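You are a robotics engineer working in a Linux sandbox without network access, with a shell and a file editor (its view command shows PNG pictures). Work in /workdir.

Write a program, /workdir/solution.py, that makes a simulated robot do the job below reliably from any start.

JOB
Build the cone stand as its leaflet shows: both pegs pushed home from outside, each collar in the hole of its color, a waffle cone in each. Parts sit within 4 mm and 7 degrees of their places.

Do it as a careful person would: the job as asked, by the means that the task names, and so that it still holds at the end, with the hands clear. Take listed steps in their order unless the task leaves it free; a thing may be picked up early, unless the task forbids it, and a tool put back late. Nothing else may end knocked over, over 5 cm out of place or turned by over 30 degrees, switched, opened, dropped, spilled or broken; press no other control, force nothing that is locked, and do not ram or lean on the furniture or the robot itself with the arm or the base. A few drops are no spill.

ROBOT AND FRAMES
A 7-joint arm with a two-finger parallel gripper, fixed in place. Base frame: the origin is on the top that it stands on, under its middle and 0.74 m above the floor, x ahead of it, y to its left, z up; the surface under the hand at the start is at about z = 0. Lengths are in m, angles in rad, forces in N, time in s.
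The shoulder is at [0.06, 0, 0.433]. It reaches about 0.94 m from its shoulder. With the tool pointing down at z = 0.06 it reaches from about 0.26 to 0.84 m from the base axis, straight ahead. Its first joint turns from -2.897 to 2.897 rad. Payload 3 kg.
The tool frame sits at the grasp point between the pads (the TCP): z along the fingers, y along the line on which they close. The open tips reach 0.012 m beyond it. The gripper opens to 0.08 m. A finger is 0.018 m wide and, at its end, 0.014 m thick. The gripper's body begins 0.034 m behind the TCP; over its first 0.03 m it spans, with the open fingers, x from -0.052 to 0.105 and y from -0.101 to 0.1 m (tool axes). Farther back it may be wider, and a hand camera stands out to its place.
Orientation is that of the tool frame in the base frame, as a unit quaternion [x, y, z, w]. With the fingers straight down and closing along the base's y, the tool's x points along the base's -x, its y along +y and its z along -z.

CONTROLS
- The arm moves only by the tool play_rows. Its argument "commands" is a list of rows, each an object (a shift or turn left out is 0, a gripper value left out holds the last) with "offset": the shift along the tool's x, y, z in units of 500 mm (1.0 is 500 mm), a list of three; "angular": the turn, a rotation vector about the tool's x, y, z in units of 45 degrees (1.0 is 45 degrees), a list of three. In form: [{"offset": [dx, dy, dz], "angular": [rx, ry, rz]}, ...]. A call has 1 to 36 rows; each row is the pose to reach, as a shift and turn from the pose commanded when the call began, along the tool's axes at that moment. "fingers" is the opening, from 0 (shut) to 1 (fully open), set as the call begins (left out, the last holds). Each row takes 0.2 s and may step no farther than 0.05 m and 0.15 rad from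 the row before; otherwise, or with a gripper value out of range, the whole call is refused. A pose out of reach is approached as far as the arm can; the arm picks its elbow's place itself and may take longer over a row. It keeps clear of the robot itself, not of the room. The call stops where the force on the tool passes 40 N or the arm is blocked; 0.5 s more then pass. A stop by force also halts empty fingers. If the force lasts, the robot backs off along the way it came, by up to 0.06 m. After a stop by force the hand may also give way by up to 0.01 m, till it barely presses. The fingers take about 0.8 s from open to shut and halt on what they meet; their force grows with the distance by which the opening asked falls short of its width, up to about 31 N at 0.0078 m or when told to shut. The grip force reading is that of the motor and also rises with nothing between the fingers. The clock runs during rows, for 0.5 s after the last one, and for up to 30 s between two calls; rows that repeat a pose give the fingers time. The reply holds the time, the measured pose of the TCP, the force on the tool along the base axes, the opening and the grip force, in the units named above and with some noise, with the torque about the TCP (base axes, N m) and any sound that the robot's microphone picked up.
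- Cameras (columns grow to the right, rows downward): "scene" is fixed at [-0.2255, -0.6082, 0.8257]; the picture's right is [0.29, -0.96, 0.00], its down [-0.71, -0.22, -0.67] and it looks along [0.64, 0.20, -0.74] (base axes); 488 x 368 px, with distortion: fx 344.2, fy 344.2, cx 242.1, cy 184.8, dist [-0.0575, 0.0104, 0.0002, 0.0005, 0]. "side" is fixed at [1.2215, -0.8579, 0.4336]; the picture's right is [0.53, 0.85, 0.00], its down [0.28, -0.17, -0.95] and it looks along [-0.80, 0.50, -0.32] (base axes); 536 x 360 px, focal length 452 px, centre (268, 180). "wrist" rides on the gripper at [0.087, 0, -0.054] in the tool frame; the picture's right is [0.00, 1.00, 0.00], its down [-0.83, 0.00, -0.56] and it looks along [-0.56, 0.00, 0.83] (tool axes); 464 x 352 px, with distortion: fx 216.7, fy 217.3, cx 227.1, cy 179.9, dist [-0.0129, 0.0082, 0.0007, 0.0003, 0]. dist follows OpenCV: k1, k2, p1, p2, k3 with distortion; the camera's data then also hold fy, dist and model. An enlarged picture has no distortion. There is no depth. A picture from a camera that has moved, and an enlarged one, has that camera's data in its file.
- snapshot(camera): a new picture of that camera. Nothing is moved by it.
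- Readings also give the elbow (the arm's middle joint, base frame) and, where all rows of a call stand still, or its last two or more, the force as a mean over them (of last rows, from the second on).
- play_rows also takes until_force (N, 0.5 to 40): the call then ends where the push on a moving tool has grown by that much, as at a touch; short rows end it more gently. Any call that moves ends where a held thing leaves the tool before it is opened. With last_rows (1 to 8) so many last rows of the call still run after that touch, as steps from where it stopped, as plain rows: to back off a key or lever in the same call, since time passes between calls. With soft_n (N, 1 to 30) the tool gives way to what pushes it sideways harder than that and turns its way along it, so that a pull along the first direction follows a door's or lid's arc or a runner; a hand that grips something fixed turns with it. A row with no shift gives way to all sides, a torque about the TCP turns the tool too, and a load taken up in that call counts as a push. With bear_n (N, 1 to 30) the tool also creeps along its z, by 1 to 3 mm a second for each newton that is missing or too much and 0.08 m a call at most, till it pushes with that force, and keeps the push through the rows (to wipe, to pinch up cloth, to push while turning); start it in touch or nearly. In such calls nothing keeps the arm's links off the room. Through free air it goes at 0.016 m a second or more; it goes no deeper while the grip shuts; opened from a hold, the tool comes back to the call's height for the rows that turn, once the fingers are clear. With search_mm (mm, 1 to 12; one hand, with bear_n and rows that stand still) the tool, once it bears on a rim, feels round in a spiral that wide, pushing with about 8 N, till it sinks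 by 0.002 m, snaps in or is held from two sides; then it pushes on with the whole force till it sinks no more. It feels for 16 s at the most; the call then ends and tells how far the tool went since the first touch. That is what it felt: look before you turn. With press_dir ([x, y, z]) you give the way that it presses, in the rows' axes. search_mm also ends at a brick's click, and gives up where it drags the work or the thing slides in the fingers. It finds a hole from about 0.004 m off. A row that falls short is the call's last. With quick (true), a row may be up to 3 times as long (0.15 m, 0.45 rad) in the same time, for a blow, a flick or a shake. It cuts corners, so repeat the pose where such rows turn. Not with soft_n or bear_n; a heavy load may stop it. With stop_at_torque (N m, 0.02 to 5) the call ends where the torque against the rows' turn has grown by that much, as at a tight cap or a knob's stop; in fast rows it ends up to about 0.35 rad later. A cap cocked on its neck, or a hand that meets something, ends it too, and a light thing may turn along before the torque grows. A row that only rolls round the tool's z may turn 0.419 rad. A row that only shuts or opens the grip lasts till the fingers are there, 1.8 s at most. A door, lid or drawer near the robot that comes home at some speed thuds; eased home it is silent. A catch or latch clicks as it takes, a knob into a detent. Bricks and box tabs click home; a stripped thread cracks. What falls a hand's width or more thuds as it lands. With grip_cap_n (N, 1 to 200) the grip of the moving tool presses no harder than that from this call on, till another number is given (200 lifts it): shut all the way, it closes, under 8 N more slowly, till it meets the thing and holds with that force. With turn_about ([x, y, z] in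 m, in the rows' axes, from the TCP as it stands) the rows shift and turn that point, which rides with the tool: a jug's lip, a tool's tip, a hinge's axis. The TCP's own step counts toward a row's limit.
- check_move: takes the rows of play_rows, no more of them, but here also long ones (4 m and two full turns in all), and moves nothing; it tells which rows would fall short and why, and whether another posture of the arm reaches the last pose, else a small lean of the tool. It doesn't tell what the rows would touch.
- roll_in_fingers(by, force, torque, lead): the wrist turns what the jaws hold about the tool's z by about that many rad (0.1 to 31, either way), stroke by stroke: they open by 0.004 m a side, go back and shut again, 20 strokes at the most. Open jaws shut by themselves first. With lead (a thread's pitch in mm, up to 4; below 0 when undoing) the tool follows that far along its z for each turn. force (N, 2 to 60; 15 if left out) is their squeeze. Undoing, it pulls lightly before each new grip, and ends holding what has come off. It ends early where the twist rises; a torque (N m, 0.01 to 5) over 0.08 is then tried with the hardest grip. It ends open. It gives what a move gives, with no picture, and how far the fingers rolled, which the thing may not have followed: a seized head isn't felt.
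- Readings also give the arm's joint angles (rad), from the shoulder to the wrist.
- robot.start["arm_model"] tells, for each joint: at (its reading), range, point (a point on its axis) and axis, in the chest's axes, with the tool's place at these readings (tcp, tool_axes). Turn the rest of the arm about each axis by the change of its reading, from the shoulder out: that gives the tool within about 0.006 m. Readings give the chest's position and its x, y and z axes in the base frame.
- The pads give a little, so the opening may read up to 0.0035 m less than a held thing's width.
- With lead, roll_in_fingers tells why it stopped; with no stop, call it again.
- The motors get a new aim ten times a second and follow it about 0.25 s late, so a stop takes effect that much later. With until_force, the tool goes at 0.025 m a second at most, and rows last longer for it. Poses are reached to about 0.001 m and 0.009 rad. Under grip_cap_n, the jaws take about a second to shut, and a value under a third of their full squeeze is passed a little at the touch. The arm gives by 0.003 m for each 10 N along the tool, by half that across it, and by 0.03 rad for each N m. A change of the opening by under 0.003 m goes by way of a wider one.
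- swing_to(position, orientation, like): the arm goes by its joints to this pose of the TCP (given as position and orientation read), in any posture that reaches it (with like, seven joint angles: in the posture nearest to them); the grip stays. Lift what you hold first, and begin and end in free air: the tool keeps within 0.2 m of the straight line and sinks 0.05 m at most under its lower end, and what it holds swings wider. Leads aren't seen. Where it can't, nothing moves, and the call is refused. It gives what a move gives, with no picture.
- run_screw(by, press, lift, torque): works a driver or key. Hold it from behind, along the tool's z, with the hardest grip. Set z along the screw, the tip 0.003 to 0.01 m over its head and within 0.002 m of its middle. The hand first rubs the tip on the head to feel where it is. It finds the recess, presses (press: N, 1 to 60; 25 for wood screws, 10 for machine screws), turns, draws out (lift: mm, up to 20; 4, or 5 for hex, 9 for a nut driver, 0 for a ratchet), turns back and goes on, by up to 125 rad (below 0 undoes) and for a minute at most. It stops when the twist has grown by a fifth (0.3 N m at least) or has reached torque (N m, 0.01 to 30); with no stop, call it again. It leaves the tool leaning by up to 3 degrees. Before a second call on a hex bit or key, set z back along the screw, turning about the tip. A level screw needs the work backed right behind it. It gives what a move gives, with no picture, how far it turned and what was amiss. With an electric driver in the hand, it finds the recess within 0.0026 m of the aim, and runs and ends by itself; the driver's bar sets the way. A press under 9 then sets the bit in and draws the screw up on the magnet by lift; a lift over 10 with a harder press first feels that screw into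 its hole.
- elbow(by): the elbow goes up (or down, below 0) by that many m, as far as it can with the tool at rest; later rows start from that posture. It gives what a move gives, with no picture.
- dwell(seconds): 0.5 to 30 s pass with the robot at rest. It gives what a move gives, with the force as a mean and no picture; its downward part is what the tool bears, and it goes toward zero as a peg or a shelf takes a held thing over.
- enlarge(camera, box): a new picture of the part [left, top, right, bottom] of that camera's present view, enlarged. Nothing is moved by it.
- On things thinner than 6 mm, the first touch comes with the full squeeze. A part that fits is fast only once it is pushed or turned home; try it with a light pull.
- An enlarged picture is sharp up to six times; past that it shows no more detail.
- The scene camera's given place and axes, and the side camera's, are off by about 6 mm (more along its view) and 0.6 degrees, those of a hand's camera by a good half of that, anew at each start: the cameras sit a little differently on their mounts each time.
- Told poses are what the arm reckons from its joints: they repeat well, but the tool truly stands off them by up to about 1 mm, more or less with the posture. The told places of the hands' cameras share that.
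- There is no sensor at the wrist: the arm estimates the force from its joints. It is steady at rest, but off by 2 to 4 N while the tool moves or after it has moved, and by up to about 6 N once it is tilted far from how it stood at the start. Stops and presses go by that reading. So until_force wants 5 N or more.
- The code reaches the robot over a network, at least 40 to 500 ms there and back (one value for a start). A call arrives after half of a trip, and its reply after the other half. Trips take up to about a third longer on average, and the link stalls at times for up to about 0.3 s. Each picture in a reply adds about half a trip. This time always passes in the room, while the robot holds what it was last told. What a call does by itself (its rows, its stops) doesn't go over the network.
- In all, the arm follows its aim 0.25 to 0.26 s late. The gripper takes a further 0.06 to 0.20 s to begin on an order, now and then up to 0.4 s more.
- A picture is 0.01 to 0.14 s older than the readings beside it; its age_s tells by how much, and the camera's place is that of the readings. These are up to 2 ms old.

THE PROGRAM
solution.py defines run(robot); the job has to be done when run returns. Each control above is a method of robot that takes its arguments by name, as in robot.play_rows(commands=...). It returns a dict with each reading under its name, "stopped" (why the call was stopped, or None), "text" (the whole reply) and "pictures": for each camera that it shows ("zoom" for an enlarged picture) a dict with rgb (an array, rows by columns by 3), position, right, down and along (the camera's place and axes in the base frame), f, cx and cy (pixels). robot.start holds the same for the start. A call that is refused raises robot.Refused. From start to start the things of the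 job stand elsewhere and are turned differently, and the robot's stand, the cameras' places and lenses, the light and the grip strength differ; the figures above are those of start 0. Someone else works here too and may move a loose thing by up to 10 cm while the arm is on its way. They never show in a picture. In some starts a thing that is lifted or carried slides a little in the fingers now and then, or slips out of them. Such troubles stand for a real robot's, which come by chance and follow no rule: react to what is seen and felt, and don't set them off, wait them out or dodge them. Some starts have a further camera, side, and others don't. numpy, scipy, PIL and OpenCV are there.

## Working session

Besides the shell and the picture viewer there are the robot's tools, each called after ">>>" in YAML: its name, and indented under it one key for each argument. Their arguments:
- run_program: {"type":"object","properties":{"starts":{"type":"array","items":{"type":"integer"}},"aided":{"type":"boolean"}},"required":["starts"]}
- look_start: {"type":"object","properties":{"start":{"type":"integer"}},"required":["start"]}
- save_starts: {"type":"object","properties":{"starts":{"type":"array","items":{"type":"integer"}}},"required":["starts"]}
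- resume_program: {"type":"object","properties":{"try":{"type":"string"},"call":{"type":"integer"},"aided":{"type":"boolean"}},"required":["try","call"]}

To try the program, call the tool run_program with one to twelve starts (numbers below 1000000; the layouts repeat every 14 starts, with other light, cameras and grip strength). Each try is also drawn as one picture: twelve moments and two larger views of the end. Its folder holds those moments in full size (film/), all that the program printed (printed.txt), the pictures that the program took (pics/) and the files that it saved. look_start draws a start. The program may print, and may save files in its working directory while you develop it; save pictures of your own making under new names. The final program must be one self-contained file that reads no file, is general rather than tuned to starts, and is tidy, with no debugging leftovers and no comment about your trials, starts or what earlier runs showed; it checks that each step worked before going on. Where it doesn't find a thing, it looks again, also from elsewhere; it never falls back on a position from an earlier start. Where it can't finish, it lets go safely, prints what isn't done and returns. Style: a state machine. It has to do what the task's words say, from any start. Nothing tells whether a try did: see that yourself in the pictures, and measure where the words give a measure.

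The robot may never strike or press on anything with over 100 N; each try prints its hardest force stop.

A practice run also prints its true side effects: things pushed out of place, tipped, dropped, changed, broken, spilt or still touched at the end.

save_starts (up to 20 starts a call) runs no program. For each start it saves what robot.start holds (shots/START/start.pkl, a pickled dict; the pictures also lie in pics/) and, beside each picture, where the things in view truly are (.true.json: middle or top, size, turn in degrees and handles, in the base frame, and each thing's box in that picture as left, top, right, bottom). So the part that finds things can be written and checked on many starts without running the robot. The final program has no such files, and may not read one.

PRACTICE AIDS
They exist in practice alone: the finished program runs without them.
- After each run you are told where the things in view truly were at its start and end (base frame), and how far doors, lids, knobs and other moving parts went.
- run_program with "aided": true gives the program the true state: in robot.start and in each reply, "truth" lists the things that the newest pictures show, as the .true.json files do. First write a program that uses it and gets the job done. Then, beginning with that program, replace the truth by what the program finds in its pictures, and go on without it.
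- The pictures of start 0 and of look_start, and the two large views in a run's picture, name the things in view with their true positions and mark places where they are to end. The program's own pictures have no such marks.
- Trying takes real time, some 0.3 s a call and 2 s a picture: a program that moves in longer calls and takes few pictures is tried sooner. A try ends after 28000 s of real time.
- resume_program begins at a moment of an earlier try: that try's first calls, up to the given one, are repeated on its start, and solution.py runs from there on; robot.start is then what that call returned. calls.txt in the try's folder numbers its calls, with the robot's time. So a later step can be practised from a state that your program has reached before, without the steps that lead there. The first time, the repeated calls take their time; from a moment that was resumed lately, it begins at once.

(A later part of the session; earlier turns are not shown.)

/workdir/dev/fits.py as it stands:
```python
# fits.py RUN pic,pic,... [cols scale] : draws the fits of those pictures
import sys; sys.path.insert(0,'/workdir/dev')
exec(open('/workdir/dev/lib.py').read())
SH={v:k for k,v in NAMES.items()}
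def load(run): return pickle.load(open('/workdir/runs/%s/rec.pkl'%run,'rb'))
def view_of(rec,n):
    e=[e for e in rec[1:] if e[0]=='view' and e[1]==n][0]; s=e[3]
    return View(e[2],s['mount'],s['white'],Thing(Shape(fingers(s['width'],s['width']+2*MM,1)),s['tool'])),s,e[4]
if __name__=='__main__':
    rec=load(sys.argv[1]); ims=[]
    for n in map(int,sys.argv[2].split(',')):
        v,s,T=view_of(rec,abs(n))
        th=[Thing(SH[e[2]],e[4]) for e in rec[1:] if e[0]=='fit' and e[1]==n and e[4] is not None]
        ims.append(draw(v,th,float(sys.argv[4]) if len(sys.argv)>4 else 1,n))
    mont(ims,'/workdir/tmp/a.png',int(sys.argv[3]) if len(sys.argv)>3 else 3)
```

```bash
cd /workdir && awk '/== plan #329/{p=1} /== lift #3/{if(p) exit} p' runs/031_start35/dev.txt | grep -v "^   #\|^== choose\|^   pic" | cut -c1-150 | head -70; echo; grep "peg True\|== push\|== review" runs/031_start33/dev.txt | tail -12 | cut -c1-130; grep END.*peg runs/031_start33/dev.txt
```

```text
== plan #329 cpu194 cone in the purple collar
   plan cone interim w25 [ 790.3 -298.    93.9] tilt -50 cam 175 [ 151.4 -371.5   50.2] tilt 36 cam 180
== inspect #329 cpu197 cone in the purple collar (interim)
     ctray None sup 0.00 col 0.00 seen 0.00 d [0. 0. 0.] 0.0 
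     cone True sup 0.83 col 0.67 seen 0.21 d [-1.7  0.4 -0.2] 0.0 ERR [-1.5  0.6  0.2] yaw 5.4 tilt 179.9/0
     cone True sup 0.60 col 0.75 seen 0.19 d [-1.9 -0.6 -0.2] 0.0 ERR [-1.8  0.1  0.1] yaw 10.2 tilt 179.9/0
     cone None sup 0.00 col 0.00 seen 0.00 d [0. 0. 0.] 0.0 ERR [ 0.3 -0.3  0.5] yaw -5.5 tilt 179.9/0
     cone True sup 0.75 col 0.50 seen 0.17 d [-3.8 -3.5 -0. ] 0.0 ERR [-3.9 -2.3  0.3] yaw 8.3 tilt 179.8/0
== search #332 cpu198 cone in the purple collar (interim)
== plan #332 cpu198 cone in the purple collar (interim)
   plan cone interim w25 [ 790.  -298.8   91.7] tilt -55 cam 175 [ 149.5 -371.5   48.5] tilt 31 cam 180
== inspect #332 cpu201 cone in the purple collar (interim)
     ctray None sup 0.00 col 0.00 seen 0.00 d [0. 0. 0.] 0.0 
     cone True sup 0.81 col 0.75 seen 0.14 d [ 0.   0.2 -0. ] 0.0 ERR [-1.5  0.9  0.1] yaw 5.4 tilt 179.9/0
     cone None sup 0.60 col 0.75 seen 0.19 d [0. 0. 0.] 0.0 ERR [-1.8  0.1  0.1] yaw 10.2 tilt 179.9/0
     cone None sup 0.00 col 0.00 seen 0.00 d [0. 0. 0.] 0.0 ERR [ 0.3 -0.3  0.5] yaw -5.5 tilt 179.9/0
     cone None sup 0.75 col 0.50 seen 0.17 d [0. 0. 0.] 0.0 ERR [-3.9 -2.3  0.3] yaw 8.3 tilt 179.8/0
== pick #335 cpu201 cone in the purple collar (interim)
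     ctray None sup 0.00 col 0.00 seen 0.00 d [0. 0. 0.] 0.0 
     cone True sup 0.86 col 0.78 seen 0.40 d [ 0.8 -1.   0. ] 0.1 ERR [-0.7 -0.1  0.1] yaw 5.4 tilt 179.8/0
     cone True sup 0.90 col 0.80 seen 0.39 d [ 4.4 -0.2  0.2] 0.1 ERR [ 2.6 -0.2  0.3] yaw 26.8 tilt 179.9/0
     cone None sup 0.00 col 0.00 seen 0.00 d [0. 0. 0.] 0.0 ERR [ 0.3 -0.3  0.5] yaw -5.5 tilt 179.9/0
     cone True sup 0.57 col 0.67 seen 0.26 d [ 0.4  0.6 -0.1] 0.1 ERR [-3.5 -1.6  0.2] yaw 8.3 tilt 179.8/0
     cone True sup 0.81 col 0.84 seen 0.42 d [ 4.1 -0.4  0.2] 0.1 ERR [ 6.7 -0.6  0.6] yaw 30.2 tilt 179.9/0
== plan #338 cpu202 cone in the purple collar (interim)
   plan cone interim w25 [ 789.5 -384.1   93.8] tilt -50 cam -175 [ 131.9 -351.    50.3] tilt 36 cam -180
== inspect #338 cpu206 cone in the purple collar (interim)
     ctray None sup 0.00 col 0.00 seen 0.00 d [0. 0. 0.] 0.0 
     cone True sup 0.81 col 0.74 seen 0.19 d [-1.1 -0.2 -0.1] 0.0 ERR [-1.8 -0.3  0. ] yaw 5.4 tilt 179.8/0
     cone True sup 0.84 col 0.65 seen 0.21 d [-10.4  -2.3  -0. ] 0.0 ERR [-3.7 -2.9  0.5] yaw 28.0 tilt 179.9/0
     cone True sup 0.75 col 0.90 seen 0.17 d [-1.5  0.5 -0.1] 0.0 ERR [-1.2  0.2  0.3] yaw -5.5 tilt 179.9/0
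     cone None sup 0.00 col 0.00 seen 0.00 d [0. 0. 0.] 0.0 ERR [-3.5 -1.6  0.2] yaw 8.3 tilt 179.8/0
== search #341 cpu208 cone in the purple collar (interim)
== plan #341 cpu208 cone in the purple collar (interim)
   plan cone interim w25 [ 789.9 -302.2   91.3] tilt -50 cam 178 [ 148.8 -371.5   46.6] tilt 36 cam -180
== inspect #341 cpu212 cone in the purple collar (interim)
     ctray None sup 0.00 col 0.00 seen 0.00 d [0. 0. 0.] 0.0 
     cone True sup 0.88 col 0.65 seen 0.19 d [ 0.2  0.8 -0.1] 0.0 ERR [-1.6  0.5 -0. ] yaw 5.4 tilt 179.8/0
     cone True sup 0.75 col 0.65 seen 0.18 d [-0.3  2.8 -0. ] 0.0 ERR [-4.  -0.1  0.5] yaw 26.2 tilt 179.9/0
     cone None sup 0.00 col 0.00 seen 0.00 d [0. 0. 0.] 0.0 ERR [-1.2  0.2  0.3] yaw -5.5 tilt 179.9/0
     cone True sup 0.80 col 0.48 seen 0.18 d [ 0.2 -0.6 -0. ] 0.0 ERR [-3.3 -2.2  0.2] yaw 8.3 tilt 179.8/0
== pick #344 cpu213 cone in the purple collar (interim)
     ctray None sup 0.00 col 0.00 seen 0.00 d [0. 0. 0.] 0.0 
     cone True sup 0.87 col 0.77 seen 0.54 d [ 1.  -0.9  0.3] 0.0 ERR [-0.6 -0.3  0.3] yaw 5.4 tilt 179.8/0
     cone True sup 0.57 col 0.76 seen 0.44 d [ 1.6  0.2 -0.2] 0.0 ERR [-2.5  0.1  0.3] yaw 26.2 tilt 179.9/0
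     cone None sup 0.00 col 0.00 seen 0.00 d [0. 0. 0.] 0.0 ERR [-1.2  0.2  0.3] yaw -5.5 tilt 179.9/0
     cone True sup 0.87 col 0.76 seen 0.41 d [ 2.8  2.5 -0.3] 0.1 ERR [-0.5  0.3 -0.1] yaw 4.4 tilt 179.7/0
     cone True sup 0.58 col 0.84 seen 0.56 d [ 9.5 -0.7  0.3] 0.1 ERR [ 7.1 -0.6  0.6] yaw 37.1 tilt 179.8/0
== plan #348 cpu215 cone in the purple collar (interim)
   plan cone interim w25 [ 791.2 -384.1   91.9] tilt -55 cam -175 [ 130.  -351.    48.5] tilt 31 cam 180
== inspect #348 cpu219 cone in the purple collar (interim)
     ctray None sup 0.00 col 0.00 seen 0.00 d [0. 0. 0.] 0.0 
     cone None sup 0.87 col 0.77 seen 0.54 d [0. 0. 0.] 0.0 ERR [-0.6 -0.3  0.3] yaw 5.4 tilt 179.8/0
     cone True sup 0.67 col 0.89 seen 0.13 d [-11.6  -3.   -0. ] 0.0 ERR [-4.5 -3.7  0.6] yaw 34.9 tilt 179.8/0
     cone None sup 0.00 col 0.00 seen 0.00 d [0. 0. 0.] 0.0 ERR [-1.2  0.2  0.3] yaw -5.5 tilt 179.9/0
     cone None sup 0.00 col 0.00 seen 0.00 d [0. 0. 0.] 0.0 ERR [-0.5  0.3 -0.1] yaw 4.4 tilt 179.7/0
== search #350 cpu220 cone in the purple collar (interim)
== plan #350 cpu220 cone in the purple collar (interim)
   plan cone interim w25 [ 791.  -299.8   93.7] tilt -35 cam 110 [ 147.6 -277.    47.1] tilt 51 cam -140
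== inspect #350 cpu223 cone in the purple collar (interim)
     ctray True sup 0.90 col 0.74 seen 0.16 d [-0.5 -0.5  0. ] 0.0 
     cone True sup 0.78 col 0.92 seen 0.52 d [ 0.3 -0.3  0. ] 0.0 ERR [-0.3 -0.6  0.3] yaw 5.4 tilt 179.8/0
     cone True sup 0.80 col 0.85 seen 0.58 d [ 4.3  3.2 -0.1] 0.1 ERR [-0.2 -0.5  0.5] yaw 35.1 tilt 179.9/0
     cone True sup 0.79 col 0.81 seen 0.45 d [ 1.  -1.   0.1] 0.0 ERR [-0.2 -0.9  0.4] yaw -5.5 tilt 179.9/0
     cone None sup 0.00 col 0.00 seen 0.00 d [0. 0. 0.] 0.0 ERR [-0.5  0.3 -0.1] yaw 4.4 tilt 179.7/0
== search #354 cpu225 cone in the purple collar (interim)
== plan #354 cpu225 cone in the purple collar (interim)
   plan cone interim w25 [ 790.  -300.4   94.1] tilt -50 cam -175 [ 151.4 -371.5   50.2] tilt 36 cam -180
== inspect #354 cpu229 cone in the purple collar (interim)
     ctray None sup 0.00 col 0.00 seen 0.00 d [0. 0. 0.] 0.0 

     peg True sup 0.58 col 0.58 seen 0.50 d [-1.2  0.2 -0.2] 2.6 ERR [-1.6  0.7  0. ] yaw -2.9 tilt 0.7/0
     peg True sup 0.61 col 0.53 seen 0.59 d [ 1.1 -0.3 -0. ] 0.1 ERR [-1.6  0.7 -0.8] yaw 0.6 tilt 0.0/0
     peg True sup 0.64 col 0.45 seen 0.62 d [ 0.  -0.1  0. ] 0.4 ERR [-1.5  0.6 -0.8] yaw 0.2 tilt 0.0/0
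     peg True sup 0.82 col 0.41 seen 0.62 d [-0.8 -0.2 -0. ] 0.8 ERR [-2.3  0.4 -0.8] yaw -0.7 tilt 0.0/0
     peg True sup 0.60 col 0.71 seen 0.62 d [ 0.5 -0.9  0. ] 0.1 ERR [-0.2  0.2 -0.4] yaw 0.7 tilt 0.0/0
     peg True sup 0.63 col 0.69 seen 0.62 d [ 0.3 -0.4 -0. ] 0.2 ERR [ 0.1 -0.2 -0.5] yaw 0.6 tilt 0.0/0
     peg True sup 0.81 col 0.53 seen 0.62 d [ 0.4 -0.2 -0.1] 0.4 ERR [ 0.5 -0.4 -0.6] yaw 0.2 tilt 0.0/0
== push_home #211 cpu159 right peg
     peg True sup 0.68 col 0.61 seen 0.48 d [-1.6  0.4 -0. ] 0.7 ERR [-0.8 -0.3 -0.7] yaw -1.2 tilt 0.2/0
== review #532 cpu329 
     peg True sup 0.58 col 0.55 seen 0.51 d [-1.2  1.7  0.2] 1.0 ERR [-0.5  0.2  0.1] yaw -2.5 tilt 1.4/0
     peg True sup 0.64 col 0.55 seen 0.50 d [ 1.  -0.4  0.2] 1.7 ERR [-0.  -0.1 -0.5] yaw 0.1 tilt 1.1/0
END left peg 1.5 mm 2.4 deg
END right peg 0.6 mm 1.1 deg
```

```bash
cd /workdir && awk '/== plan #329/{p=1} /== lift #3/{if(p) exit} p' runs/031_start35/dev.txt | grep "^   pic" | tr '\n' ' '; n=$(awk '/== plan #329/{p=1} p&&/^   pic/{print $2; exit}' runs/031_start35/dev.txt); python3 dev/fits.py 031_start35 $n,$((n+2)),$((n+3)),$((n+4)),$((n+6)),$((n+7)) 3 1
```

```text
   pic 105 #332 f216    pic 106 #335 f216    pic 107 #337 f216    pic 108 #338 f251    pic 109 #341 f216    pic 110 #344 f216    pic 111 #347 f216    pic 112 #348 f255    pic 113 #350 f216    pic 114 #354 f216    pic 115 #357 f216    pic 116 #360 f216    pic 117 #361 f276 
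```

View /workdir/tmp/a.png

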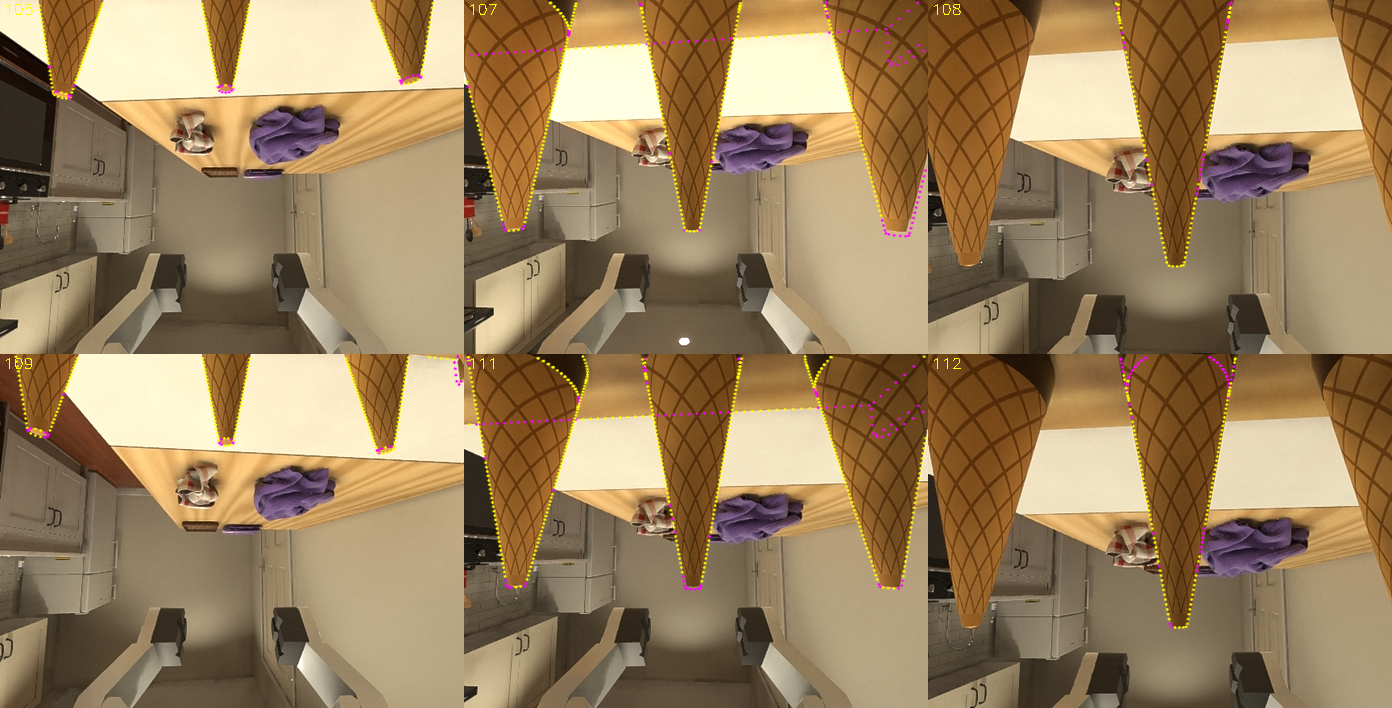

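```bash
cd /workdir && wc -l src/*.py && cat src/g_builder.py
```

```text
   114 src/a_head.py
   277 src/b_shapes.py
   363 src/c_vision.py
   179 src/d_arm.py
   271 src/e_plan.py
   246 src/f_world.py
   502 src/g_builder.py
  1952 total
# ---------------------------------------------------------------- the state machine

HOVER = 60 * MM
FIRM = np.array([0.4 * MM, 0.4 * MM, 0.3 * MM, 0.007, 0.005, 0.007])
SLID = (0.5 * MM, 3 * MM, 0.02, 0.08, 0.02)
# A held part is sought so much lower, and so far across, down and turned from there, while its support is under this.
SLIDES = ((2 * MM, 0, 2 * MM, 0.1, 0.85), (12 * MM, 0, 12 * MM, 0.25, 0.78),
          (0, 9 * MM, 9 * MM, 0.25, 0.62), (0, 24 * MM, 24 * MM, 0.7, 0.5))
FOOT_LEEWAY = np.array([30 * MM, 30 * MM, 1 * MM, 0.002, 0.002, 0.5])
TRIES_PER_SLOT, MOST_TROUBLES = 12, 40

# The shut fingers against the head of a peg, in the peg's frame.
PEG_PUSH = pose((-27 * MM, 0, 15 * MM)) @ DOWN


def box_round(point, radius, height):
    return point * (1, 1, 0) + grid((-radius, radius), (-radius, radius), (0, height))


def outline(thing, margin):
    """The corners of a box round the thing."""
    corners = thing.shape.corners
    return carry(thing.pose, corners + margin * np.sign(corners - thing.shape.middle))


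class Builder:
    """Each state is a method that does one step and returns the next state.

    search and calibrate find everything.  Then, slot by slot: choose, plan, inspect, pick, lift, carry,
    align, insert, release, (for a peg) push_home, check.  A part that has to be turned over goes through these
    twice, and is set down on the table in between.  review looks at the whole stand, and any Trouble
    leads to recover.
    """

    def __init__(self, robot):
        self.arm, self.world = Arm(robot), World()
        self.mount, self.white, self.calibrations = np.eye(4), None, 0
        self.slot = self.part = self.move = None
        self.holding = self.interim = False
        self.visited, self.tries = set(), Counter()

    def build(self):
        state = self.search
        while state:
            try:
                state = state()
            except (Trouble, self.arm.robot.Refused) as trouble:
                print(f'{state.__name__}: {trouble}')
                state = None if state == self.finish else self.recover
        undone = [slot.name for slot in SLOTS if self.world.back is None or not self.world.filled(slot)]
        print('Not done: ' + ', '.join(undone) if undone else 'The cone stand is built.')

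    def exhausted(self, what, limit):
        self.tries[what] += 1
        return self.tries[what] > limit

    def first_time(self, *look):
        """Whether this look has not been taken since something was last lost."""
        fresh = look not in self.visited
        self.visited.add(look)
        return fresh

    # ---- moving and looking

    def planner(self, *left_out, slack=0):
        world, load = self.world, None
        if self.holding:
            left_out, load = (self.part,), Thing(self.part.shape, inverse(self.move.grasp))
        ceiling = 0 if self.holding and not world.missing() else LOOSE_TALLEST
        return Planner(self.arm.chain, Relief(world.known(*left_out), world.back), load, ceiling, slack)

    def travel(self, tool, opening=None):
        """Goes up, across, and as far down toward a pose as is safe all round."""
        arm = self.arm
        posture = arm.chain.solve(tool[None])[0][0]
        options = {} if opening is None else {'fingers': min(float(opening) / FULL_OPENING, 1.0)}
        for _ in range(2):
            across, clear = self.planner().route(arm.tool, arm.joints, tool, posture)
            arrived = arm.sweep([(arm.tool, across[0]), across], **options)
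            arm.lift_elbow()
            if arrived:
                break
        else:
            height = TALLEST + (0.15 if self.holding else 0.06)
            above = raised(tool, max(height - tool[2, 3], 0))
            postures, costs = arm.chain.solve(above[None])
            if np.isinf(costs[0]):
                raise Trouble('the place is out of reach')
            arm.rise_to(height)
            arm.swing(above, postures[0])
        arm.glide(clear, 40 * MM)

    def approach(self, tool):
        """Lines up over a pose and goes down to it, ready to stop at a touch."""
        arm = self.arm
        distance, angle = apart(arm.tool, tool)
        aside, height = norm((tool - arm.tool)[:2, 3]), arm.tool[2, 3] - tool[2, 3]
        if distance < 0.4 * MM and angle < 0.4 * DEG:
            return
        if aside > 8 * MM or angle > 6 * DEG:
            self.travel(tool)
        elif aside > 2 * MM and height > 10 * MM:
            arm.glide(raised(tool, height))
        if arm.feel(tool, 7 if self.holding else 10) > 4 * MM:
            raise Trouble(f'the way is not free ({arm.stopped})')

    def look(self, points):
        arm = self.arm
        picture = arm.photograph(points)
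        if self.holding:
            self.part.pose = arm.tool @ inverse(self.move.grasp)
        view = View(picture, self.mount, self.white, Thing(Shape(fingers(arm.width, arm.width + 2 * MM, 1)), arm.tool))
        self.white = view.white
        return view

    def stand_off(self, point, distance, yaw, slant):
        """Brings the camera to face a point; yaw counts from the line behind the trays, if that is known."""
        yaw += 0 if self.world.back is None else heading(self.world.back)
        tool = self.planner().outlook(point, distance, self.arm.seat, self.arm.joints, yaw, slant)
        self.travel(tool, None if self.holding else FULL_OPENING)

    def look_from(self, point, radius, distance, yaw, slant):
        self.stand_off(point, distance, yaw, slant)
        return self.look(box_round(point, radius, 0.12))

    def study(self, thing):
        """Two close views of a thing, from the front left and the front right."""
        point, views = middle(thing), []
        for yaw in (50, 130) if self.world.back[:3, 0] @ self.arm.tool[:3, 0] < 0 else (130, 50):
            self.stand_off(point, 0.17 + 0.5 * thing.shape.radius, yaw * DEG, 0.55)
            views.append(self.look(outline(thing, 30 * MM)))
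        return views

    def look_round(self):
        """Fits the part and the loose things round it anew, and takes those that are gone for lost.

        True if all is as it was.
        """
        world, part, point, same = self.world, self.part, middle(self.part), True
        view = self.look(box_round(point, 0.13, 0.1))
        for item in world.known(*world.built_in()):
            before = item.pose
            if norm((middle(item) - point)[:2]) < 0.2:
                there = world.confirm([view], item, STEADY, 0.28 if item is part else 0.18)
                if there is False or item is part and world.displaced(view, part):
                    self.lose(item)
                same &= item.pose is not None and np.less(deviation(item, before), MOVED).all()
        return same

    def lose(self, item):
        item.lose()
        self.visited.clear()
        return self.search

    def target(self):
        """Where the held part is to go, and the way from there to where it starts to go in."""
        if self.interim:
            return self.move.goal, 20 * MM * UP
        goal = aligned(Thing(self.slot.shape, self.world.goal(self.slot)), self.move.goal)
        return goal, self.world.base()[:3, :3] @ self.slot.entry

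    def confirm_supports(self, views):
        """Fits anew what the slot's part is to rest on; if any of that is gone, it is taken for lost."""
        world = self.world
        for item in filter(None, map(world.occupant, self.slot.supports)) if self.slot.supports else [world.foot]:
            if world.confirm(views, item, STEADY if item is world.foot else SEATED) is False:
                self.lose(item)
                return False
        return True

    # ---- finding everything

    def lookouts(self):
        """Patches of the table (point, radius) and the items to seek in each, the likeliest first."""
        world, missing = self.world, self.world.missing()
        scene = self.arm.robot.start['pictures']['scene']
        centre = np.array(scene['position']) - np.array(scene['along']) * scene['position'][2] / scene['along'][2]
        if world.foot.pose is None and world.back is None:
            ring = carry(spin(2, np.array([1, -1, 2, -2, 3, -3]) * 35 * DEG), centre[None])[:, 0]
            return [(point, 0.4, [world.foot]) for point in (centre, *ring)]
        if world.back is None:
            return [(point, 0.24, world.trays) for point in carry(world.foot.pose, grid((-0.31, 0.31, 0), [0], [0]))]
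        lost = [middle(Thing(item.shape, item.last)) * (1, 1, 0) for item in missing if item.last is not None]
        patches = [(point, 0.17, missing) for point in lost]
        for tray, shapes in zip(world.trays[::-1], ((CONE, *COLLARS.values()), (DISH, UPRIGHT, RACK, PEG))):
            unseen = [item for item in missing if item.last is None and item.shape in shapes]
            patches += [(middle(tray), 0.15, unseen)] if unseen and tray.pose is not None else []
        sweep = carry(world.back, grid(span(0.44, 0.22), [-0.19], [0]))
        return patches + [(point, 0.19, missing) for point in sorted(sweep, key=lambda at: norm(at - lost[0]) if lost else 0)]

    def search(self):
        """Looks at one more patch, from two sides, for what is missing; from other sides once all have been seen."""
        world = self.world
        if world.back is None and all(tray.pose is not None for tray in world.trays):
            world.chart()
        if world.foot.pose is not None and self.calibrations < (1 if world.back is None else 2):
            return self.calibrate
        if not world.missing():
            return self.carry if self.holding else self.choose
        for attempt, yaws in enumerate(((0, 80), (130, 40), (-70, 170))):
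            for point, radius, items in self.lookouts():
                if self.first_time(attempt, radius, *np.round(point[:2] / 0.05)):
                    views = [self.look_from(point, radius, min(0.1 + 1.6 * radius, 0.5), yaw * DEG, 0.3)
                             for yaw in yaws[:1 + bool(self.calibrations)]]
                    self.examine(views, point, items, attempt)
                    return self.search
        print('Something cannot be found.')
        return self.give_up

    def examine(self, views, point, items, attempt):
        """Seeks the items in views of a patch, and takes a closer look at what might be one of them."""
        world = self.world
        if world.back is None:
            world.find(views, items, attempt > 0, 0.4 - 0.03 * attempt)
            return
        for tray in world.trays:
            if tray.pose is not None and norm(middle(tray) - point) < 0.2:
                world.confirm(views, tray, LYING)
        hints = [Thing(item.shape, item.last) for item in items if item.last is not None]
        hints = [hint for hint in hints if norm((middle(hint) - point)[:2]) < 0.1]
        for hint in hints + world.find(views, items, attempt > 0, 0.47)[:3]:
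            sought = [item for item in items if item.shape is hint.shape and item.pose is None]
            if sought and self.first_time(attempt, *np.round(middle(hint) / 0.03)):
                world.find(self.study(hint), sought, attempt > 0, 0.45 - 0.05 * attempt, hint)

    def calibrate(self):
        """Fits the foot and the camera's seat on the hand to views from all round: from high up, later from closer."""
        foot, distance = self.world.foot, 0.4 if self.world.back is None else 0.27
        views = [self.look_from(middle(foot), 0.14, distance, yaw * DEG, 0.45) for yaw in (140, 50, -40, -130)]
        self.world.single_out(views, foot)
        reaches = (12, 9, 6, 4, 2.5, 1.5, 1, 1) if not self.calibrations else (4, 2.5, 1.5, 1, 1)
        match = fit(views, foot, FOOT_LEEWAY, reaches=reaches, mount=True)
        if min(judge([view], Thing(FOOT, match.pose)).support for view in views) < 0.6:
            return self.give_up if self.exhausted('calibration', 3) else self.lose(foot)
        foot.pose, self.mount = match.pose, inverse(views[0].told) @ views[0].camera
        self.arm.reconcile()
        self.calibrations += 1
        return self.search

    # ---- one part after the other

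    def choose(self):
        if self.world.missing():
            return self.search
        self.slot = next(filter(self.due, SLOTS), None)
        return self.plan if self.slot else self.review

    def due(self, slot):
        """Whether the slot wants work.  A peg that stands out a little is pushed again, but only a few times."""
        world = self.world
        if not world.filled(slot):
            return not world.built_on(slot)
        return slot.shape is PEG and world.stands_out(slot) > 1.5 * MM and self.tries[slot, 'push'] < 4

    def plan(self):
        """Picks a part for the slot, with a grasp that takes it there, or else to where it can be gripped anew."""
        world, slot = self.world, self.slot
        if self.exhausted(slot, TRIES_PER_SLOT):
            return self.give_up
        self.part, self.interim = world.occupant(slot), False
        if self.part and slot.shape is PEG:
            return self.push_home
        goal, built_in = world.goal(slot), world.built_in()
        spare = [part for part in world.parts if part.shape is slot.shape and part not in built_in]
        spare = [self.part] if self.part else sorted(spare, key=lambda part: deviation(part, goal))
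        for slack, self.interim in ((0, False), (0, True), (1, False), (1, True)):
            for self.part in spare:
                planner = self.planner(self.part, slack=slack)
                self.move = (planner.detour if self.interim else planner.direct)(self.part, goal)
                if self.move:
                    return self.inspect
        self.part, self.interim = spare[0], False
        if not self.exhausted((slot, 'no grasp'), 6):
            return self.lose(self.part) if self.part in built_in else self.shove
        print(f'There is no way to grip the {slot.name}.')
        return self.give_up

    def shove(self):
        """Pushes a part that is hemmed in toward the open, and has it sought anew."""
        arm, part = self.arm, self.part
        push = self.planner(part).shove(part, self.planner())
        if push is not None:
            start, end = push
            self.travel(start, 0.0)
            self.approach(start)
            short, way = arm.feel(end, 13), unit((end - start)[:3, 3])
            part.pose, part.refuted = pose(max(SHOVE - short, 0) / 2 * way) @ part.pose, []
            back = pose(-8 * MM * way) @ arm.tool
            arm.sweep([(arm.tool, back), (back, raised(back, HOVER))], 15 * MM)
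        return self.lose(part)

    def inspect(self):
        """From above the part, makes sure that it and the things round it still are where they were."""
        self.travel(raised(self.part.pose @ self.move.grasp, HOVER), self.move.width + SPARE)
        return self.pick if self.look_round() else self.search

    def pick(self):
        arm, world, part, move = self.arm, self.world, self.part, self.move
        before, in_slot = part.pose, part is world.occupant(self.slot)
        self.approach(raised(before @ move.grasp, HOVER))
        if not self.look_round():
            return self.search
        least = max(0.48 - 0.04 * self.tries[self.slot], 0.3)
        if not world.confirm([self.look(outline(part, 10 * MM))], part, SEATED if in_slot else LYING, least):
            return self.lose(part)
        if np.greater(deviation(part, before), MOVED).any() or world.filled(self.slot):
            return self.choose
        grasp = aligned(part, before) @ move.grasp
        self.approach(grasp)
        arm.stay(6, fingers=0.0, grip_cap_n=part.shape.squeeze)
        if not max(move.width - 7 * MM, 0.4 * move.width) < arm.width < move.width + 5 * MM:
            raise Trouble(f'the fingers did not close on the part for the {self.slot.name}')
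        off = inverse(grasp) @ arm.tool  # the pads centre and square the part, the rest of this stays
        self.move = move._replace(grasp=move.grasp @ pose(off[:3, 3] * (1, 0, 1), rotvec(off) * (0, 1, 0)))
        self.holding, self.tries['mishaps'] = True, 0
        return self.lift

    def lift(self):
        """Draws the part out of where it is.  If it sticks or starts to slip, it is put back."""
        arm = self.arm
        start, width = arm.tool, arm.width
        in_slot = self.part is self.world.occupant(self.slot)
        way = self.world.base()[:3, :3] @ self.slot.entry if in_slot else 22 * MM * UP
        if arm.feel(pose(way) @ start, 10) < 4 * MM and arm.width > max(width - 4 * MM, 0.4 * self.move.width):
            return self.carry
        if arm.width > 0.4 * self.move.width:
            arm.feel(start, 6)
            arm.open(self.move.width + SPARE)
        self.holding = False
        raise Trouble(f'the part for the {self.slot.name} did not come along')

    def carry(self):
        goal, entry = self.target()
        self.travel(pose(entry) @ goal @ self.move.grasp)
        return self.align

    def find_in_hand(self, view):
        """Measures how the part lies in the fingers; True if it was seen.  The odder a slide, the clearer it has to show."""
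        tool, part = self.arm.tool, self.part
        plumb = tool @ spin(1, np.arctan2(-tool[2, 0], -tool[2, 2]))

        def worth(match):
            x, y, z = carry(inverse(tool) @ match.pose, part.shape.skin[:, :3]).T
            pinched = ((np.abs(x) < 10 * MM) & (np.abs(y) < self.arm.width / 2 + 3 * MM) & (z < 12 * MM)).any()
            step = inverse(plumb) @ match.pose @ inverse(part.pose) @ plumb
            across, _, down = step[:3, 3] / MM
            oddity = 0.04 * abs(across) + max(-0.04 * down, 0.01 * down) + 0.01 * norm(rotvec(step)) / DEG
            return pinched * merit(match) - min(oddity, 0.22)

        self.world.single_out([view], part)
        matches = [fit([view], part, FIRM, tool)]
        if matches[0].support < 0.85:
            matches += nudged([view], part, FIRM, plumb, MM * grid((-1.5, 0, 1.5), [0], (-1, 1, 3)))
        for sunk, across, down, turn, doubt in SLIDES:
            if max(matches, key=worth).support < doubt:
                guess = Thing(part.shape, pose(sunk * plumb[:3, 2]) @ part.pose)
                guess = narrow_down([view], guess, (across, 0, down, 0, turn, 0), plumb)
                matches.append(fit([view], guess, np.array([0.3 * MM + across / 4, *SLID]), plumb))
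        match = max(matches, key=worth)
        if match.support < 0.35:
            return False
        part.pose, self.move = match.pose, self.move._replace(grasp=inverse(match.pose) @ tool)
        return True

    def align(self):
        """Looks at the part in the hand and at its place, and brings it to where it starts to go in."""
        arm, part = self.arm, self.part
        for _ in range(5):
            frames = (self.target()[0], arm.tool @ inverse(self.move.grasp))
            view = self.look(np.vstack([outline(Thing(part.shape, frame), 25 * MM) for frame in frames]))
            if arm.width < 0.4 * self.move.width or not self.find_in_hand(view):
                raise Trouble('the part is not in the hand as it should be')
            if not self.interim and (not self.confirm_supports([view]) or any(map(self.due, self.slot.supports))):
                return self.search if self.world.foot.pose is None else self.set_aside
            goal, entry = self.target()
            if self.planner().put(self.move, goal[None], goal[None]) is None:
                return self.redirect
            start = pose(entry) @ goal @ self.move.grasp
            near = np.less(apart(arm.tool, start), (3 * MM, 2.5 * DEG)).all()
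            self.approach(start)
            if near:
                break
        return self.insert

    def redirect(self):
        """The part cannot go in as it is now held: turns it about, or else sets it down."""
        if self.exhausted((self.slot, 'redirect'), 6):
            return self.finish
        goals = self.world.goal(self.slot) @ self.part.shape.twins
        move = None if self.interim else self.planner().put(self.move, goals, goals)
        if move is None:
            return self.set_aside
        self.move = move
        return self.carry

    def set_aside(self):
        """Chooses a free place on the table for the held part; if the fingers stand out, it is let go a bit higher."""
        planner = self.planner()
        for height in (0, 7 * MM):
            for releases, rests, costs in planner.spots(self.part.shape, self.arm.tool[:3, 3]):
                if move := planner.put(self.move, raised(releases, height), rests, costs):
                    self.move, self.interim = move, True
                    return self.carry
        return self.finish

    def insert(self):
        arm, slot = self.arm, self.slot
        goal, entry = self.target()
        seat, way = goal @ self.move.grasp, unit(entry)
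        if self.interim:
            arm.feel(seat, 6)
            return self.release

        def short():
            return (arm.tool - seat)[:3, 3] @ way

        arm.feel(pose(-slot.press * way) @ seat, 8 if slot.press > 0 else 6)
        if short() > slot.short and slot.press > 0 and arm.width > 0.4 * self.move.width:
            arm.stay(2, bear_n=10, search_mm=4, press_dir=(-way @ arm.tool[:3, :3]).tolist())
        if short() <= slot.short:
            return self.release
        arm.feel(pose((norm(entry) + 15 * MM - short()) * way) @ arm.tool, 15)
        raise Trouble(f'the {slot.name} did not go in')

    def release(self):
        self.part.pose = self.move.rest if self.interim else self.target()[0]
        self.arm.open(self.move.width + SPARE)
        self.holding = False
        self.arm.glide(raised(self.arm.tool, HOVER), 15 * MM)
        return self.push_home if self.part.shape is PEG and not self.interim else self.check

    def push_home(self):
        """Pushes the peg with the shut fingers.  Unheld, it does not bind in its hole; the frame gives a little."""
        arm, goal = self.arm, self.world.goal(self.slot)
        tools = goal @ PEG_PUSH @ spin(2, np.array([0, np.pi]))
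        touch = tools[apart(arm.tool, tools)[1].argmin()]
        self.tries[self.slot, 'push'] += 1
        start, end = (pose(goal[:3, 0] * way * MM) @ touch for way in (-20, min(1 + self.tries[self.slot, 'push'], 4)))
        self.travel(start, 0.0)
        self.approach(start)
        arm.feel(end, 7)
        arm.sweep([(arm.tool, start), (start, raised(start, HOVER))], 15 * MM)
        return self.check

    def check(self):
        """Sees where the part has come to lie."""
        world, part = self.world, self.part
        views = [self.look(outline(part, 25 * MM))] if self.interim else self.study(part)
        if not self.interim and not self.confirm_supports(views):
            return self.search
        return self.choose if world.confirm(views, part, LYING if self.interim else SEATED) else self.lose(part)

    # ---- the end, and troubles

    def review(self):
        """Measures every part of the stand, one half after the other."""
        world = self.world
        if self.exhausted('review', 4):
            return self.finish
        for side in BOTH:
            centre = carry(world.base(), np.array([[side * 0.09, 0, 0.09]]))[0]
            views = [self.look_from(centre, 0.11, 0.27, (90 + side * turn) * DEG, 0.7) for turn in (35, -25)]
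            for item in [world.foot] + world.built_in():
                near = side * carry(inverse(world.base()), middle(item)[None])[0, 0] > -0.01
                if near and world.confirm(views, item, STEADY if item is world.foot else SEATED, 0.22) is False:
                    return self.lose(item)
        return self.choose if any(map(self.due, SLOTS)) else self.finish

    def recover(self):
        """Gets clear, and finds out afresh where the part and the things round it are."""
        arm, world, part = self.arm, self.world, self.part
        if self.exhausted('troubles', MOST_TROUBLES):
            return self.finish
        arm.stay(4)
        if self.holding and arm.width > 0.4 * self.move.width:
            return self.set_aside if self.exhausted('mishaps', 2) else self.carry
        if self.holding:
            part.pose, self.holding = arm.tool @ inverse(self.move.grasp), False
            self.lose(part)
        elif self.move and 1 * MM < arm.width < self.move.width + 6 * MM:
            arm.open(self.move.width + SPARE)
        arm.rise_to(0.22)
        if part and part.pose is not None and part not in world.built_in():
            self.lose(part)
        return self.search

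    def give_up(self):
        self.tries['troubles'] = MOST_TROUBLES
        return self.set_aside if self.holding else self.finish

    def finish(self):
        """Sets down anything still held, and takes the hand clear."""
        arm = self.arm
        if self.holding:
            arm.feel(raised(arm.tool, -arm.tool[2, 3]), 6)
            arm.open(arm.width + SPARE)
            self.holding, self.part.pose = False, None
        arm.rise_to(TALLEST + 0.05)


def run(robot):
    Builder(robot).build()
```

```bash
cd /workdir && cat src/f_world.py
```

```text
# ---------------------------------------------------------------- the stand, and what is known of the table

class Slot:
    """A part's place in the stand.

    at and entry (the way from there to where it starts to go in) are in mm in the foot's frame.  The part
    rests on its supports and locks further parts in.  It is pressed so far past its place, and may be let
    go so far short of it.
    """

    def __init__(self, name, shape, at, entry, supports=(), locks=(), turn=0, press=1.5, short=2.5):
        self.name, self.shape, self.supports, self.locks = name, shape, supports, (*supports, *locks)
        self.place, self.entry = pose(np.array(at) * MM, (0, 0, turn)), np.array(entry) * MM
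        self.press, self.short = press * MM, short * MM


def leaflet():
    """The slots in the order of the leaflet."""
    ends = {-1: 'left', 1: 'right'}
    dishes = [Slot(f'{end} dish', DISH, (s * RECESS_X, 0, 16), (0, 0, 15)) for s, end in ends.items()]
    uprights = {s: Slot(f'{end} upright', UPRIGHT, (s * SLOT_X, 0, 6), (0, 0, 25)) for s, end in ends.items()}
    rack = Slot('rack', RACK, (0, 0, 106), (0, 0, 37), list(uprights.values()), dishes)
    pegs = [Slot(f'{end} peg', PEG, (s * (SLOT_X + 2), 0, 114.2), (s * 26, 0, 0), [uprights[s]], [rack],
                 turn=np.pi * (s > 0), press=0.5) for s, end in ends.items()]
    collars = [Slot(f'{COLOUR_NAMES[tint]} collar', COLLARS[tint], (x, 0, 106.5), (0, 0, 15), [rack], press=1)
               for tint, x in RINGS.items()]
    cones = [Slot(f'cone in the {collar.name}', CONE, (x, 0, 43), (0, 0, 90), [rack, collar],
                  press=-12, short=22)
             for collar, x in zip(collars, RINGS.values())]
    return dishes + list(uprights.values()) + [rack] + pegs + collars + cones


SLOTS = leaflet()
STEADY = np.array([1.5 * MM, 1.5 * MM, 0.3 * MM, 0.002, 0.002, 0.01])
SEATED = np.array([3 * MM, 3 * MM, 0.4 * MM, 0.02, 0.02, 0.05])
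NUDGES = 1.5 * MM * grid((-1, 0, 1), (-1, 0, 1), [0])
MOVED = (5 * MM, 6 * DEG)
USUAL, IN_PLACE = 1.3, 1.7  # the odds on a part lying as it is laid out, and on its being where it was put
TABLE_DEPTH = 0.42          # before the line behind the trays


class Item:
    """A thing on the table: its pose (None while unknown), where it last was, and poses that proved wrong."""

    def __init__(self, shape):
        self.shape, self.pose, self.last, self.refuted = shape, None, None, []

    def lose(self):
        self.pose, self.last = None, self.pose
        self.refuted.append(self.last)


class World:
    """The poses of the trays, the foot and the parts, kept up to date from views."""

    def __init__(self):
        self.trays, self.foot = [Item(PART_TRAY), Item(CONE_TRAY)], Item(FOOT)
        self.parts = [Item(slot.shape) for slot in SLOTS]
        self.items = self.trays + [self.foot] + self.parts
        self.back = None  # on the line behind the trays, with y toward the leaflet

    def known(self, *left_out):
        return [item for item in self.items if item.pose is not None and item not in left_out]

    def missing(self):
        return [item for item in self.items if item.pose is None]

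    def base(self):
        """The foot's frame, with its y toward the leaflet."""
        return aligned(Thing(FOOT, self.foot.last if self.foot.pose is None else self.foot.pose), self.back)

    def occupant(self, slot):
        """The part that is at, or on its way into, the slot."""
        for part in self.known():
            if part.shape is slot.shape:
                shift, turn = deviation(part, self.base() @ slot.place)
                if shift < 28 * MM and turn < 30 * DEG:
                    return part
        return None

    def goal(self, slot):
        """The slot's place, shifted along with its supports."""
        place, shifts = self.base() @ slot.place, []
        for support in slot.supports:
            part, frame = self.occupant(support), self.base() @ support.place
            if part:
                joint = np.clip(carry(inverse(frame), place[None, :3, 3]), part.shape.low, part.shape.high)
                shifts.append(carry(aligned(part, frame), joint)[0] - carry(frame, joint)[0])
        return pose(np.mean(shifts, 0) * (1, 1, 0)) @ place if shifts else place

    def filled(self, slot):
        part = self.occupant(slot)
        return part is not None and np.less(deviation(part, self.goal(slot)), (3.2 * MM, 5.5 * DEG)).all()

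    def stands_out(self, slot):
        """How far the slot's part is short of home."""
        off = middle(self.occupant(slot)) - middle(Thing(slot.shape, self.goal(slot)))
        return off @ self.base()[:3, :3] @ unit(slot.entry)

    def built_on(self, slot):
        return any(slot in later.locks and self.occupant(later) for later in SLOTS)

    def built_in(self):
        return [part for part in map(self.occupant, SLOTS) if part]

    def settle(self, item, frame):
        """Takes down a new pose; what is built on the foot goes along with it."""
        old = item.last if item.pose is None else item.pose
        if old is not None and len(item.shape.twins) > 1 and not item.shape.round:
            frame = aligned(Thing(item.shape, frame), old)
        if item is self.foot and self.back is not None:
            for part in self.built_in():
                part.pose = frame @ inverse(old) @ part.pose
        item.pose = frame

    def chart(self):
        """Draws the line behind the trays; the lips of both are on that side."""
        first, second = self.trays
        first.shape = FITTED_TRAY  # it was sought without its fittings, which the parts hide
        if first.pose[:3, 1] @ second.pose[:3, 1] < 0:
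            second.pose = second.pose @ spin(2, np.pi)
        ends = [carry(tray.pose, tray.shape.high[None] * (0, 1, 0))[0] for tray in self.trays]
        along = unit((ends[1] - ends[0]) * (1, 1, 0))
        along *= np.sign(along @ first.pose[:3, 0])
        self.back = from_axes(np.mean(ends, 0), along, np.cross(UP, along), UP) @ pose((0, 5 * MM, 0))

    def floor(self, item, anywhere):
        """A function that gives places the heights at which the item is laid out, or else may lie anywhere."""
        table = self.foot.pose[2, 3] if self.foot.pose is not None else 0.0
        relief = Relief(self.known(item), self.back) if item in self.parts else None

        def heights(places):
            places = np.c_[places, np.full(len(places), table)]
            if relief is None:
                return places
            for tray in self.trays:
                if tray.pose is not None:
                    inside = (np.abs(carry(inverse(tray.pose), places)[:, :2]) < tray.shape.high[:2]).all(1)
                    places[inside, 2] = table + TRAY_TOP + item.shape.lift
            ahead = -carry(inverse(self.back), places)[:, 1]
            tops = np.c_[places[:, :2], relief.under(places, 0.4 * np.median(item.shape.high - item.shape.low))]
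            tops = tops[anywhere & (ahead > 0) & (np.abs(tops - places)[:, 2] > 3 * MM)]
            return np.vstack([places[(ahead > -0.08) & (ahead < TABLE_DEPTH)], tops])

        return heights

    def single_out(self, views, item):
        """Has the views reckon with everything else being in the item's way."""
        for view in views:
            view.blockers = self.known(item)

    def confirm(self, views, item, leeway, least=0.3):
        """Fits the item again near its pose.  True if it is there, False if not, None if it is out of sight.

        A part of the stand is first tried in its very place, and in two views also askew.
        """
        self.single_out(views, item)
        slot = next((slot for slot in SLOTS if leeway is SEATED and self.occupant(slot) is item), None)
        start = item
        if slot and self.filled(slot):
            start = Thing(item.shape, aligned(Thing(item.shape, self.goal(slot)), item.pose))
        match = fit(views, start, leeway)
        if match.seen < 0.12:
            return None
        rivals = []
        if match.support < 0.8:
            rivals.append(fit(views, Thing(item.shape, locate(views, start, 12 * MM, 12 * DEG).pose), leeway))
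        if slot and len(views) > 1 and match.support < 0.9:
            way = self.base()[:3, :3] @ unit(slot.entry)
            rivals += [fit(views, Thing(item.shape, pose(out * MM * way) @ near.pose), FREE, reaches=WIDE)
                       for near in [start] + rivals for out in (0, 5, 11)]
        for rival in rivals:
            match = rival if overturns(item.shape, rival, match) else match
        if leeway is LYING and match.support < 0.75:
            thing = Thing(item.shape, match.pose)
            rival = max(nudged(views, thing, leeway, pose(middle(thing)), NUDGES), key=merit)
            match = rival if outdoes(rival, match) else match
        if merit(match) < least:
            return False
        self.settle(item, match.pose)
        return True

    def displaced(self, view, item):
        """Whether the view shows the item better at another place nearby."""
        self.single_out([view], item)
        match, centre = judge([view], item), middle(item) * (1, 1, 0)

        def floor(places):
            return np.pad(places[norm(places - centre[:2]) < 0.115], ((0, 0), (0, 1)))

        rivals = discover([view], item.shape, pose(-centre) @ item.pose, floor, 4) if match.support < 0.85 else ()
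        return any(overturns(item.shape, rival, match) and view.borrowed(Thing(item.shape, rival.pose)) < 0.5
                   for rival in rivals)

    def sightings(self, views, item, count, anywhere):
        """Matches for the item in the views, each with the odds on such a pose."""
        shape, floor = item.shape, self.floor(item, anywhere)
        self.single_out(views, item)
        usual = USUAL if item.last is None else 1.1
        found = [(match, usual if k == shape.usual else 1) for k, rest in enumerate(shape.rests)
                 if anywhere or k == shape.usual for match in discover(views, shape, rest, floor, count + 3)]
        if item.last is not None:
            found += [(fit(views, Thing(shape, self.goal(slot)), SEATED), IN_PLACE) for slot in SLOTS
                      if slot.shape is shape and deviation(Thing(shape, item.last), self.goal(slot))[0] < 30 * MM]
        for match, odds in found:
            if anywhere and item in self.parts and 0.15 < match.support < 0.8:
                leaning = fit(views, Thing(shape, match.pose), FREE, reaches=WIDE)
                match, odds = (leaning, 1) if overturns(shape, leaning, match) else (match, odds)
            yield match, odds

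    def collides(self, thing):
        """Whether a good part of the thing would be inside the table or inside what is known."""
        points = carry(raised(thing.pose, 2 * MM), thing.shape.points)
        inside = points[:, 2] < -4 * MM
        for item in self.known():
            inside |= item.shape.tint_at(carry(inverse(item.pose), points)) != AIR
        return inside.mean() > 0.15

    def find(self, views, items, thorough, bar, hint=None):
        """Seeks missing items in views of one patch, and takes down those whose merit passes the bar.

        If thorough, they may lie in any way, and in refuted poses.  Near a hint they may also lie askew.
        Gives the sightings that are worth a closer look, the best first.
        """
        found, hints, items = [], [], [item for item in items if item.pose is None]
        for shape, count in Counter(item.shape for item in items).items():
            item = next(item for item in items if item.shape is shape)
            matches = list(self.sightings(views, item, count, item.last is not None or thorough))
            matches += [(askew(views, hint), 0.95)] if hint else []
            found += [(odds ** 2 * match.evidence * np.sqrt(match.colour), odds, Thing(shape, match.pose))
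                      for match, odds in matches if merit(match) > 0.2]
        for _, odds, thing in sorted(found, key=lambda entry: -entry[0]):
            item = next((item for item in items if item.shape is thing.shape and item.pose is None), None)
            if not item or any(norm(middle(thing) - middle(other)) < 30 * MM for other in hints
                               if other.shape is thing.shape):
                continue
            refuted = any(np.less(deviation(thing, wrong), MOVED).all() for wrong in item.refuted[:-1])
            self.single_out(views, item)
            if refuted and not thorough or self.collides(thing) or np.mean([v.borrowed(thing) for v in views]) > 0.5:
                continue
            merits = [odds * merit(judge([view], thing)) for view in views]
            if min(merits) > 0.75 * bar and np.mean(merits) > bar:
                self.settle(item, thing.pose)
            elif max(merits) > 0.6 * bar:
                hints.append(thing)
        return hints
```

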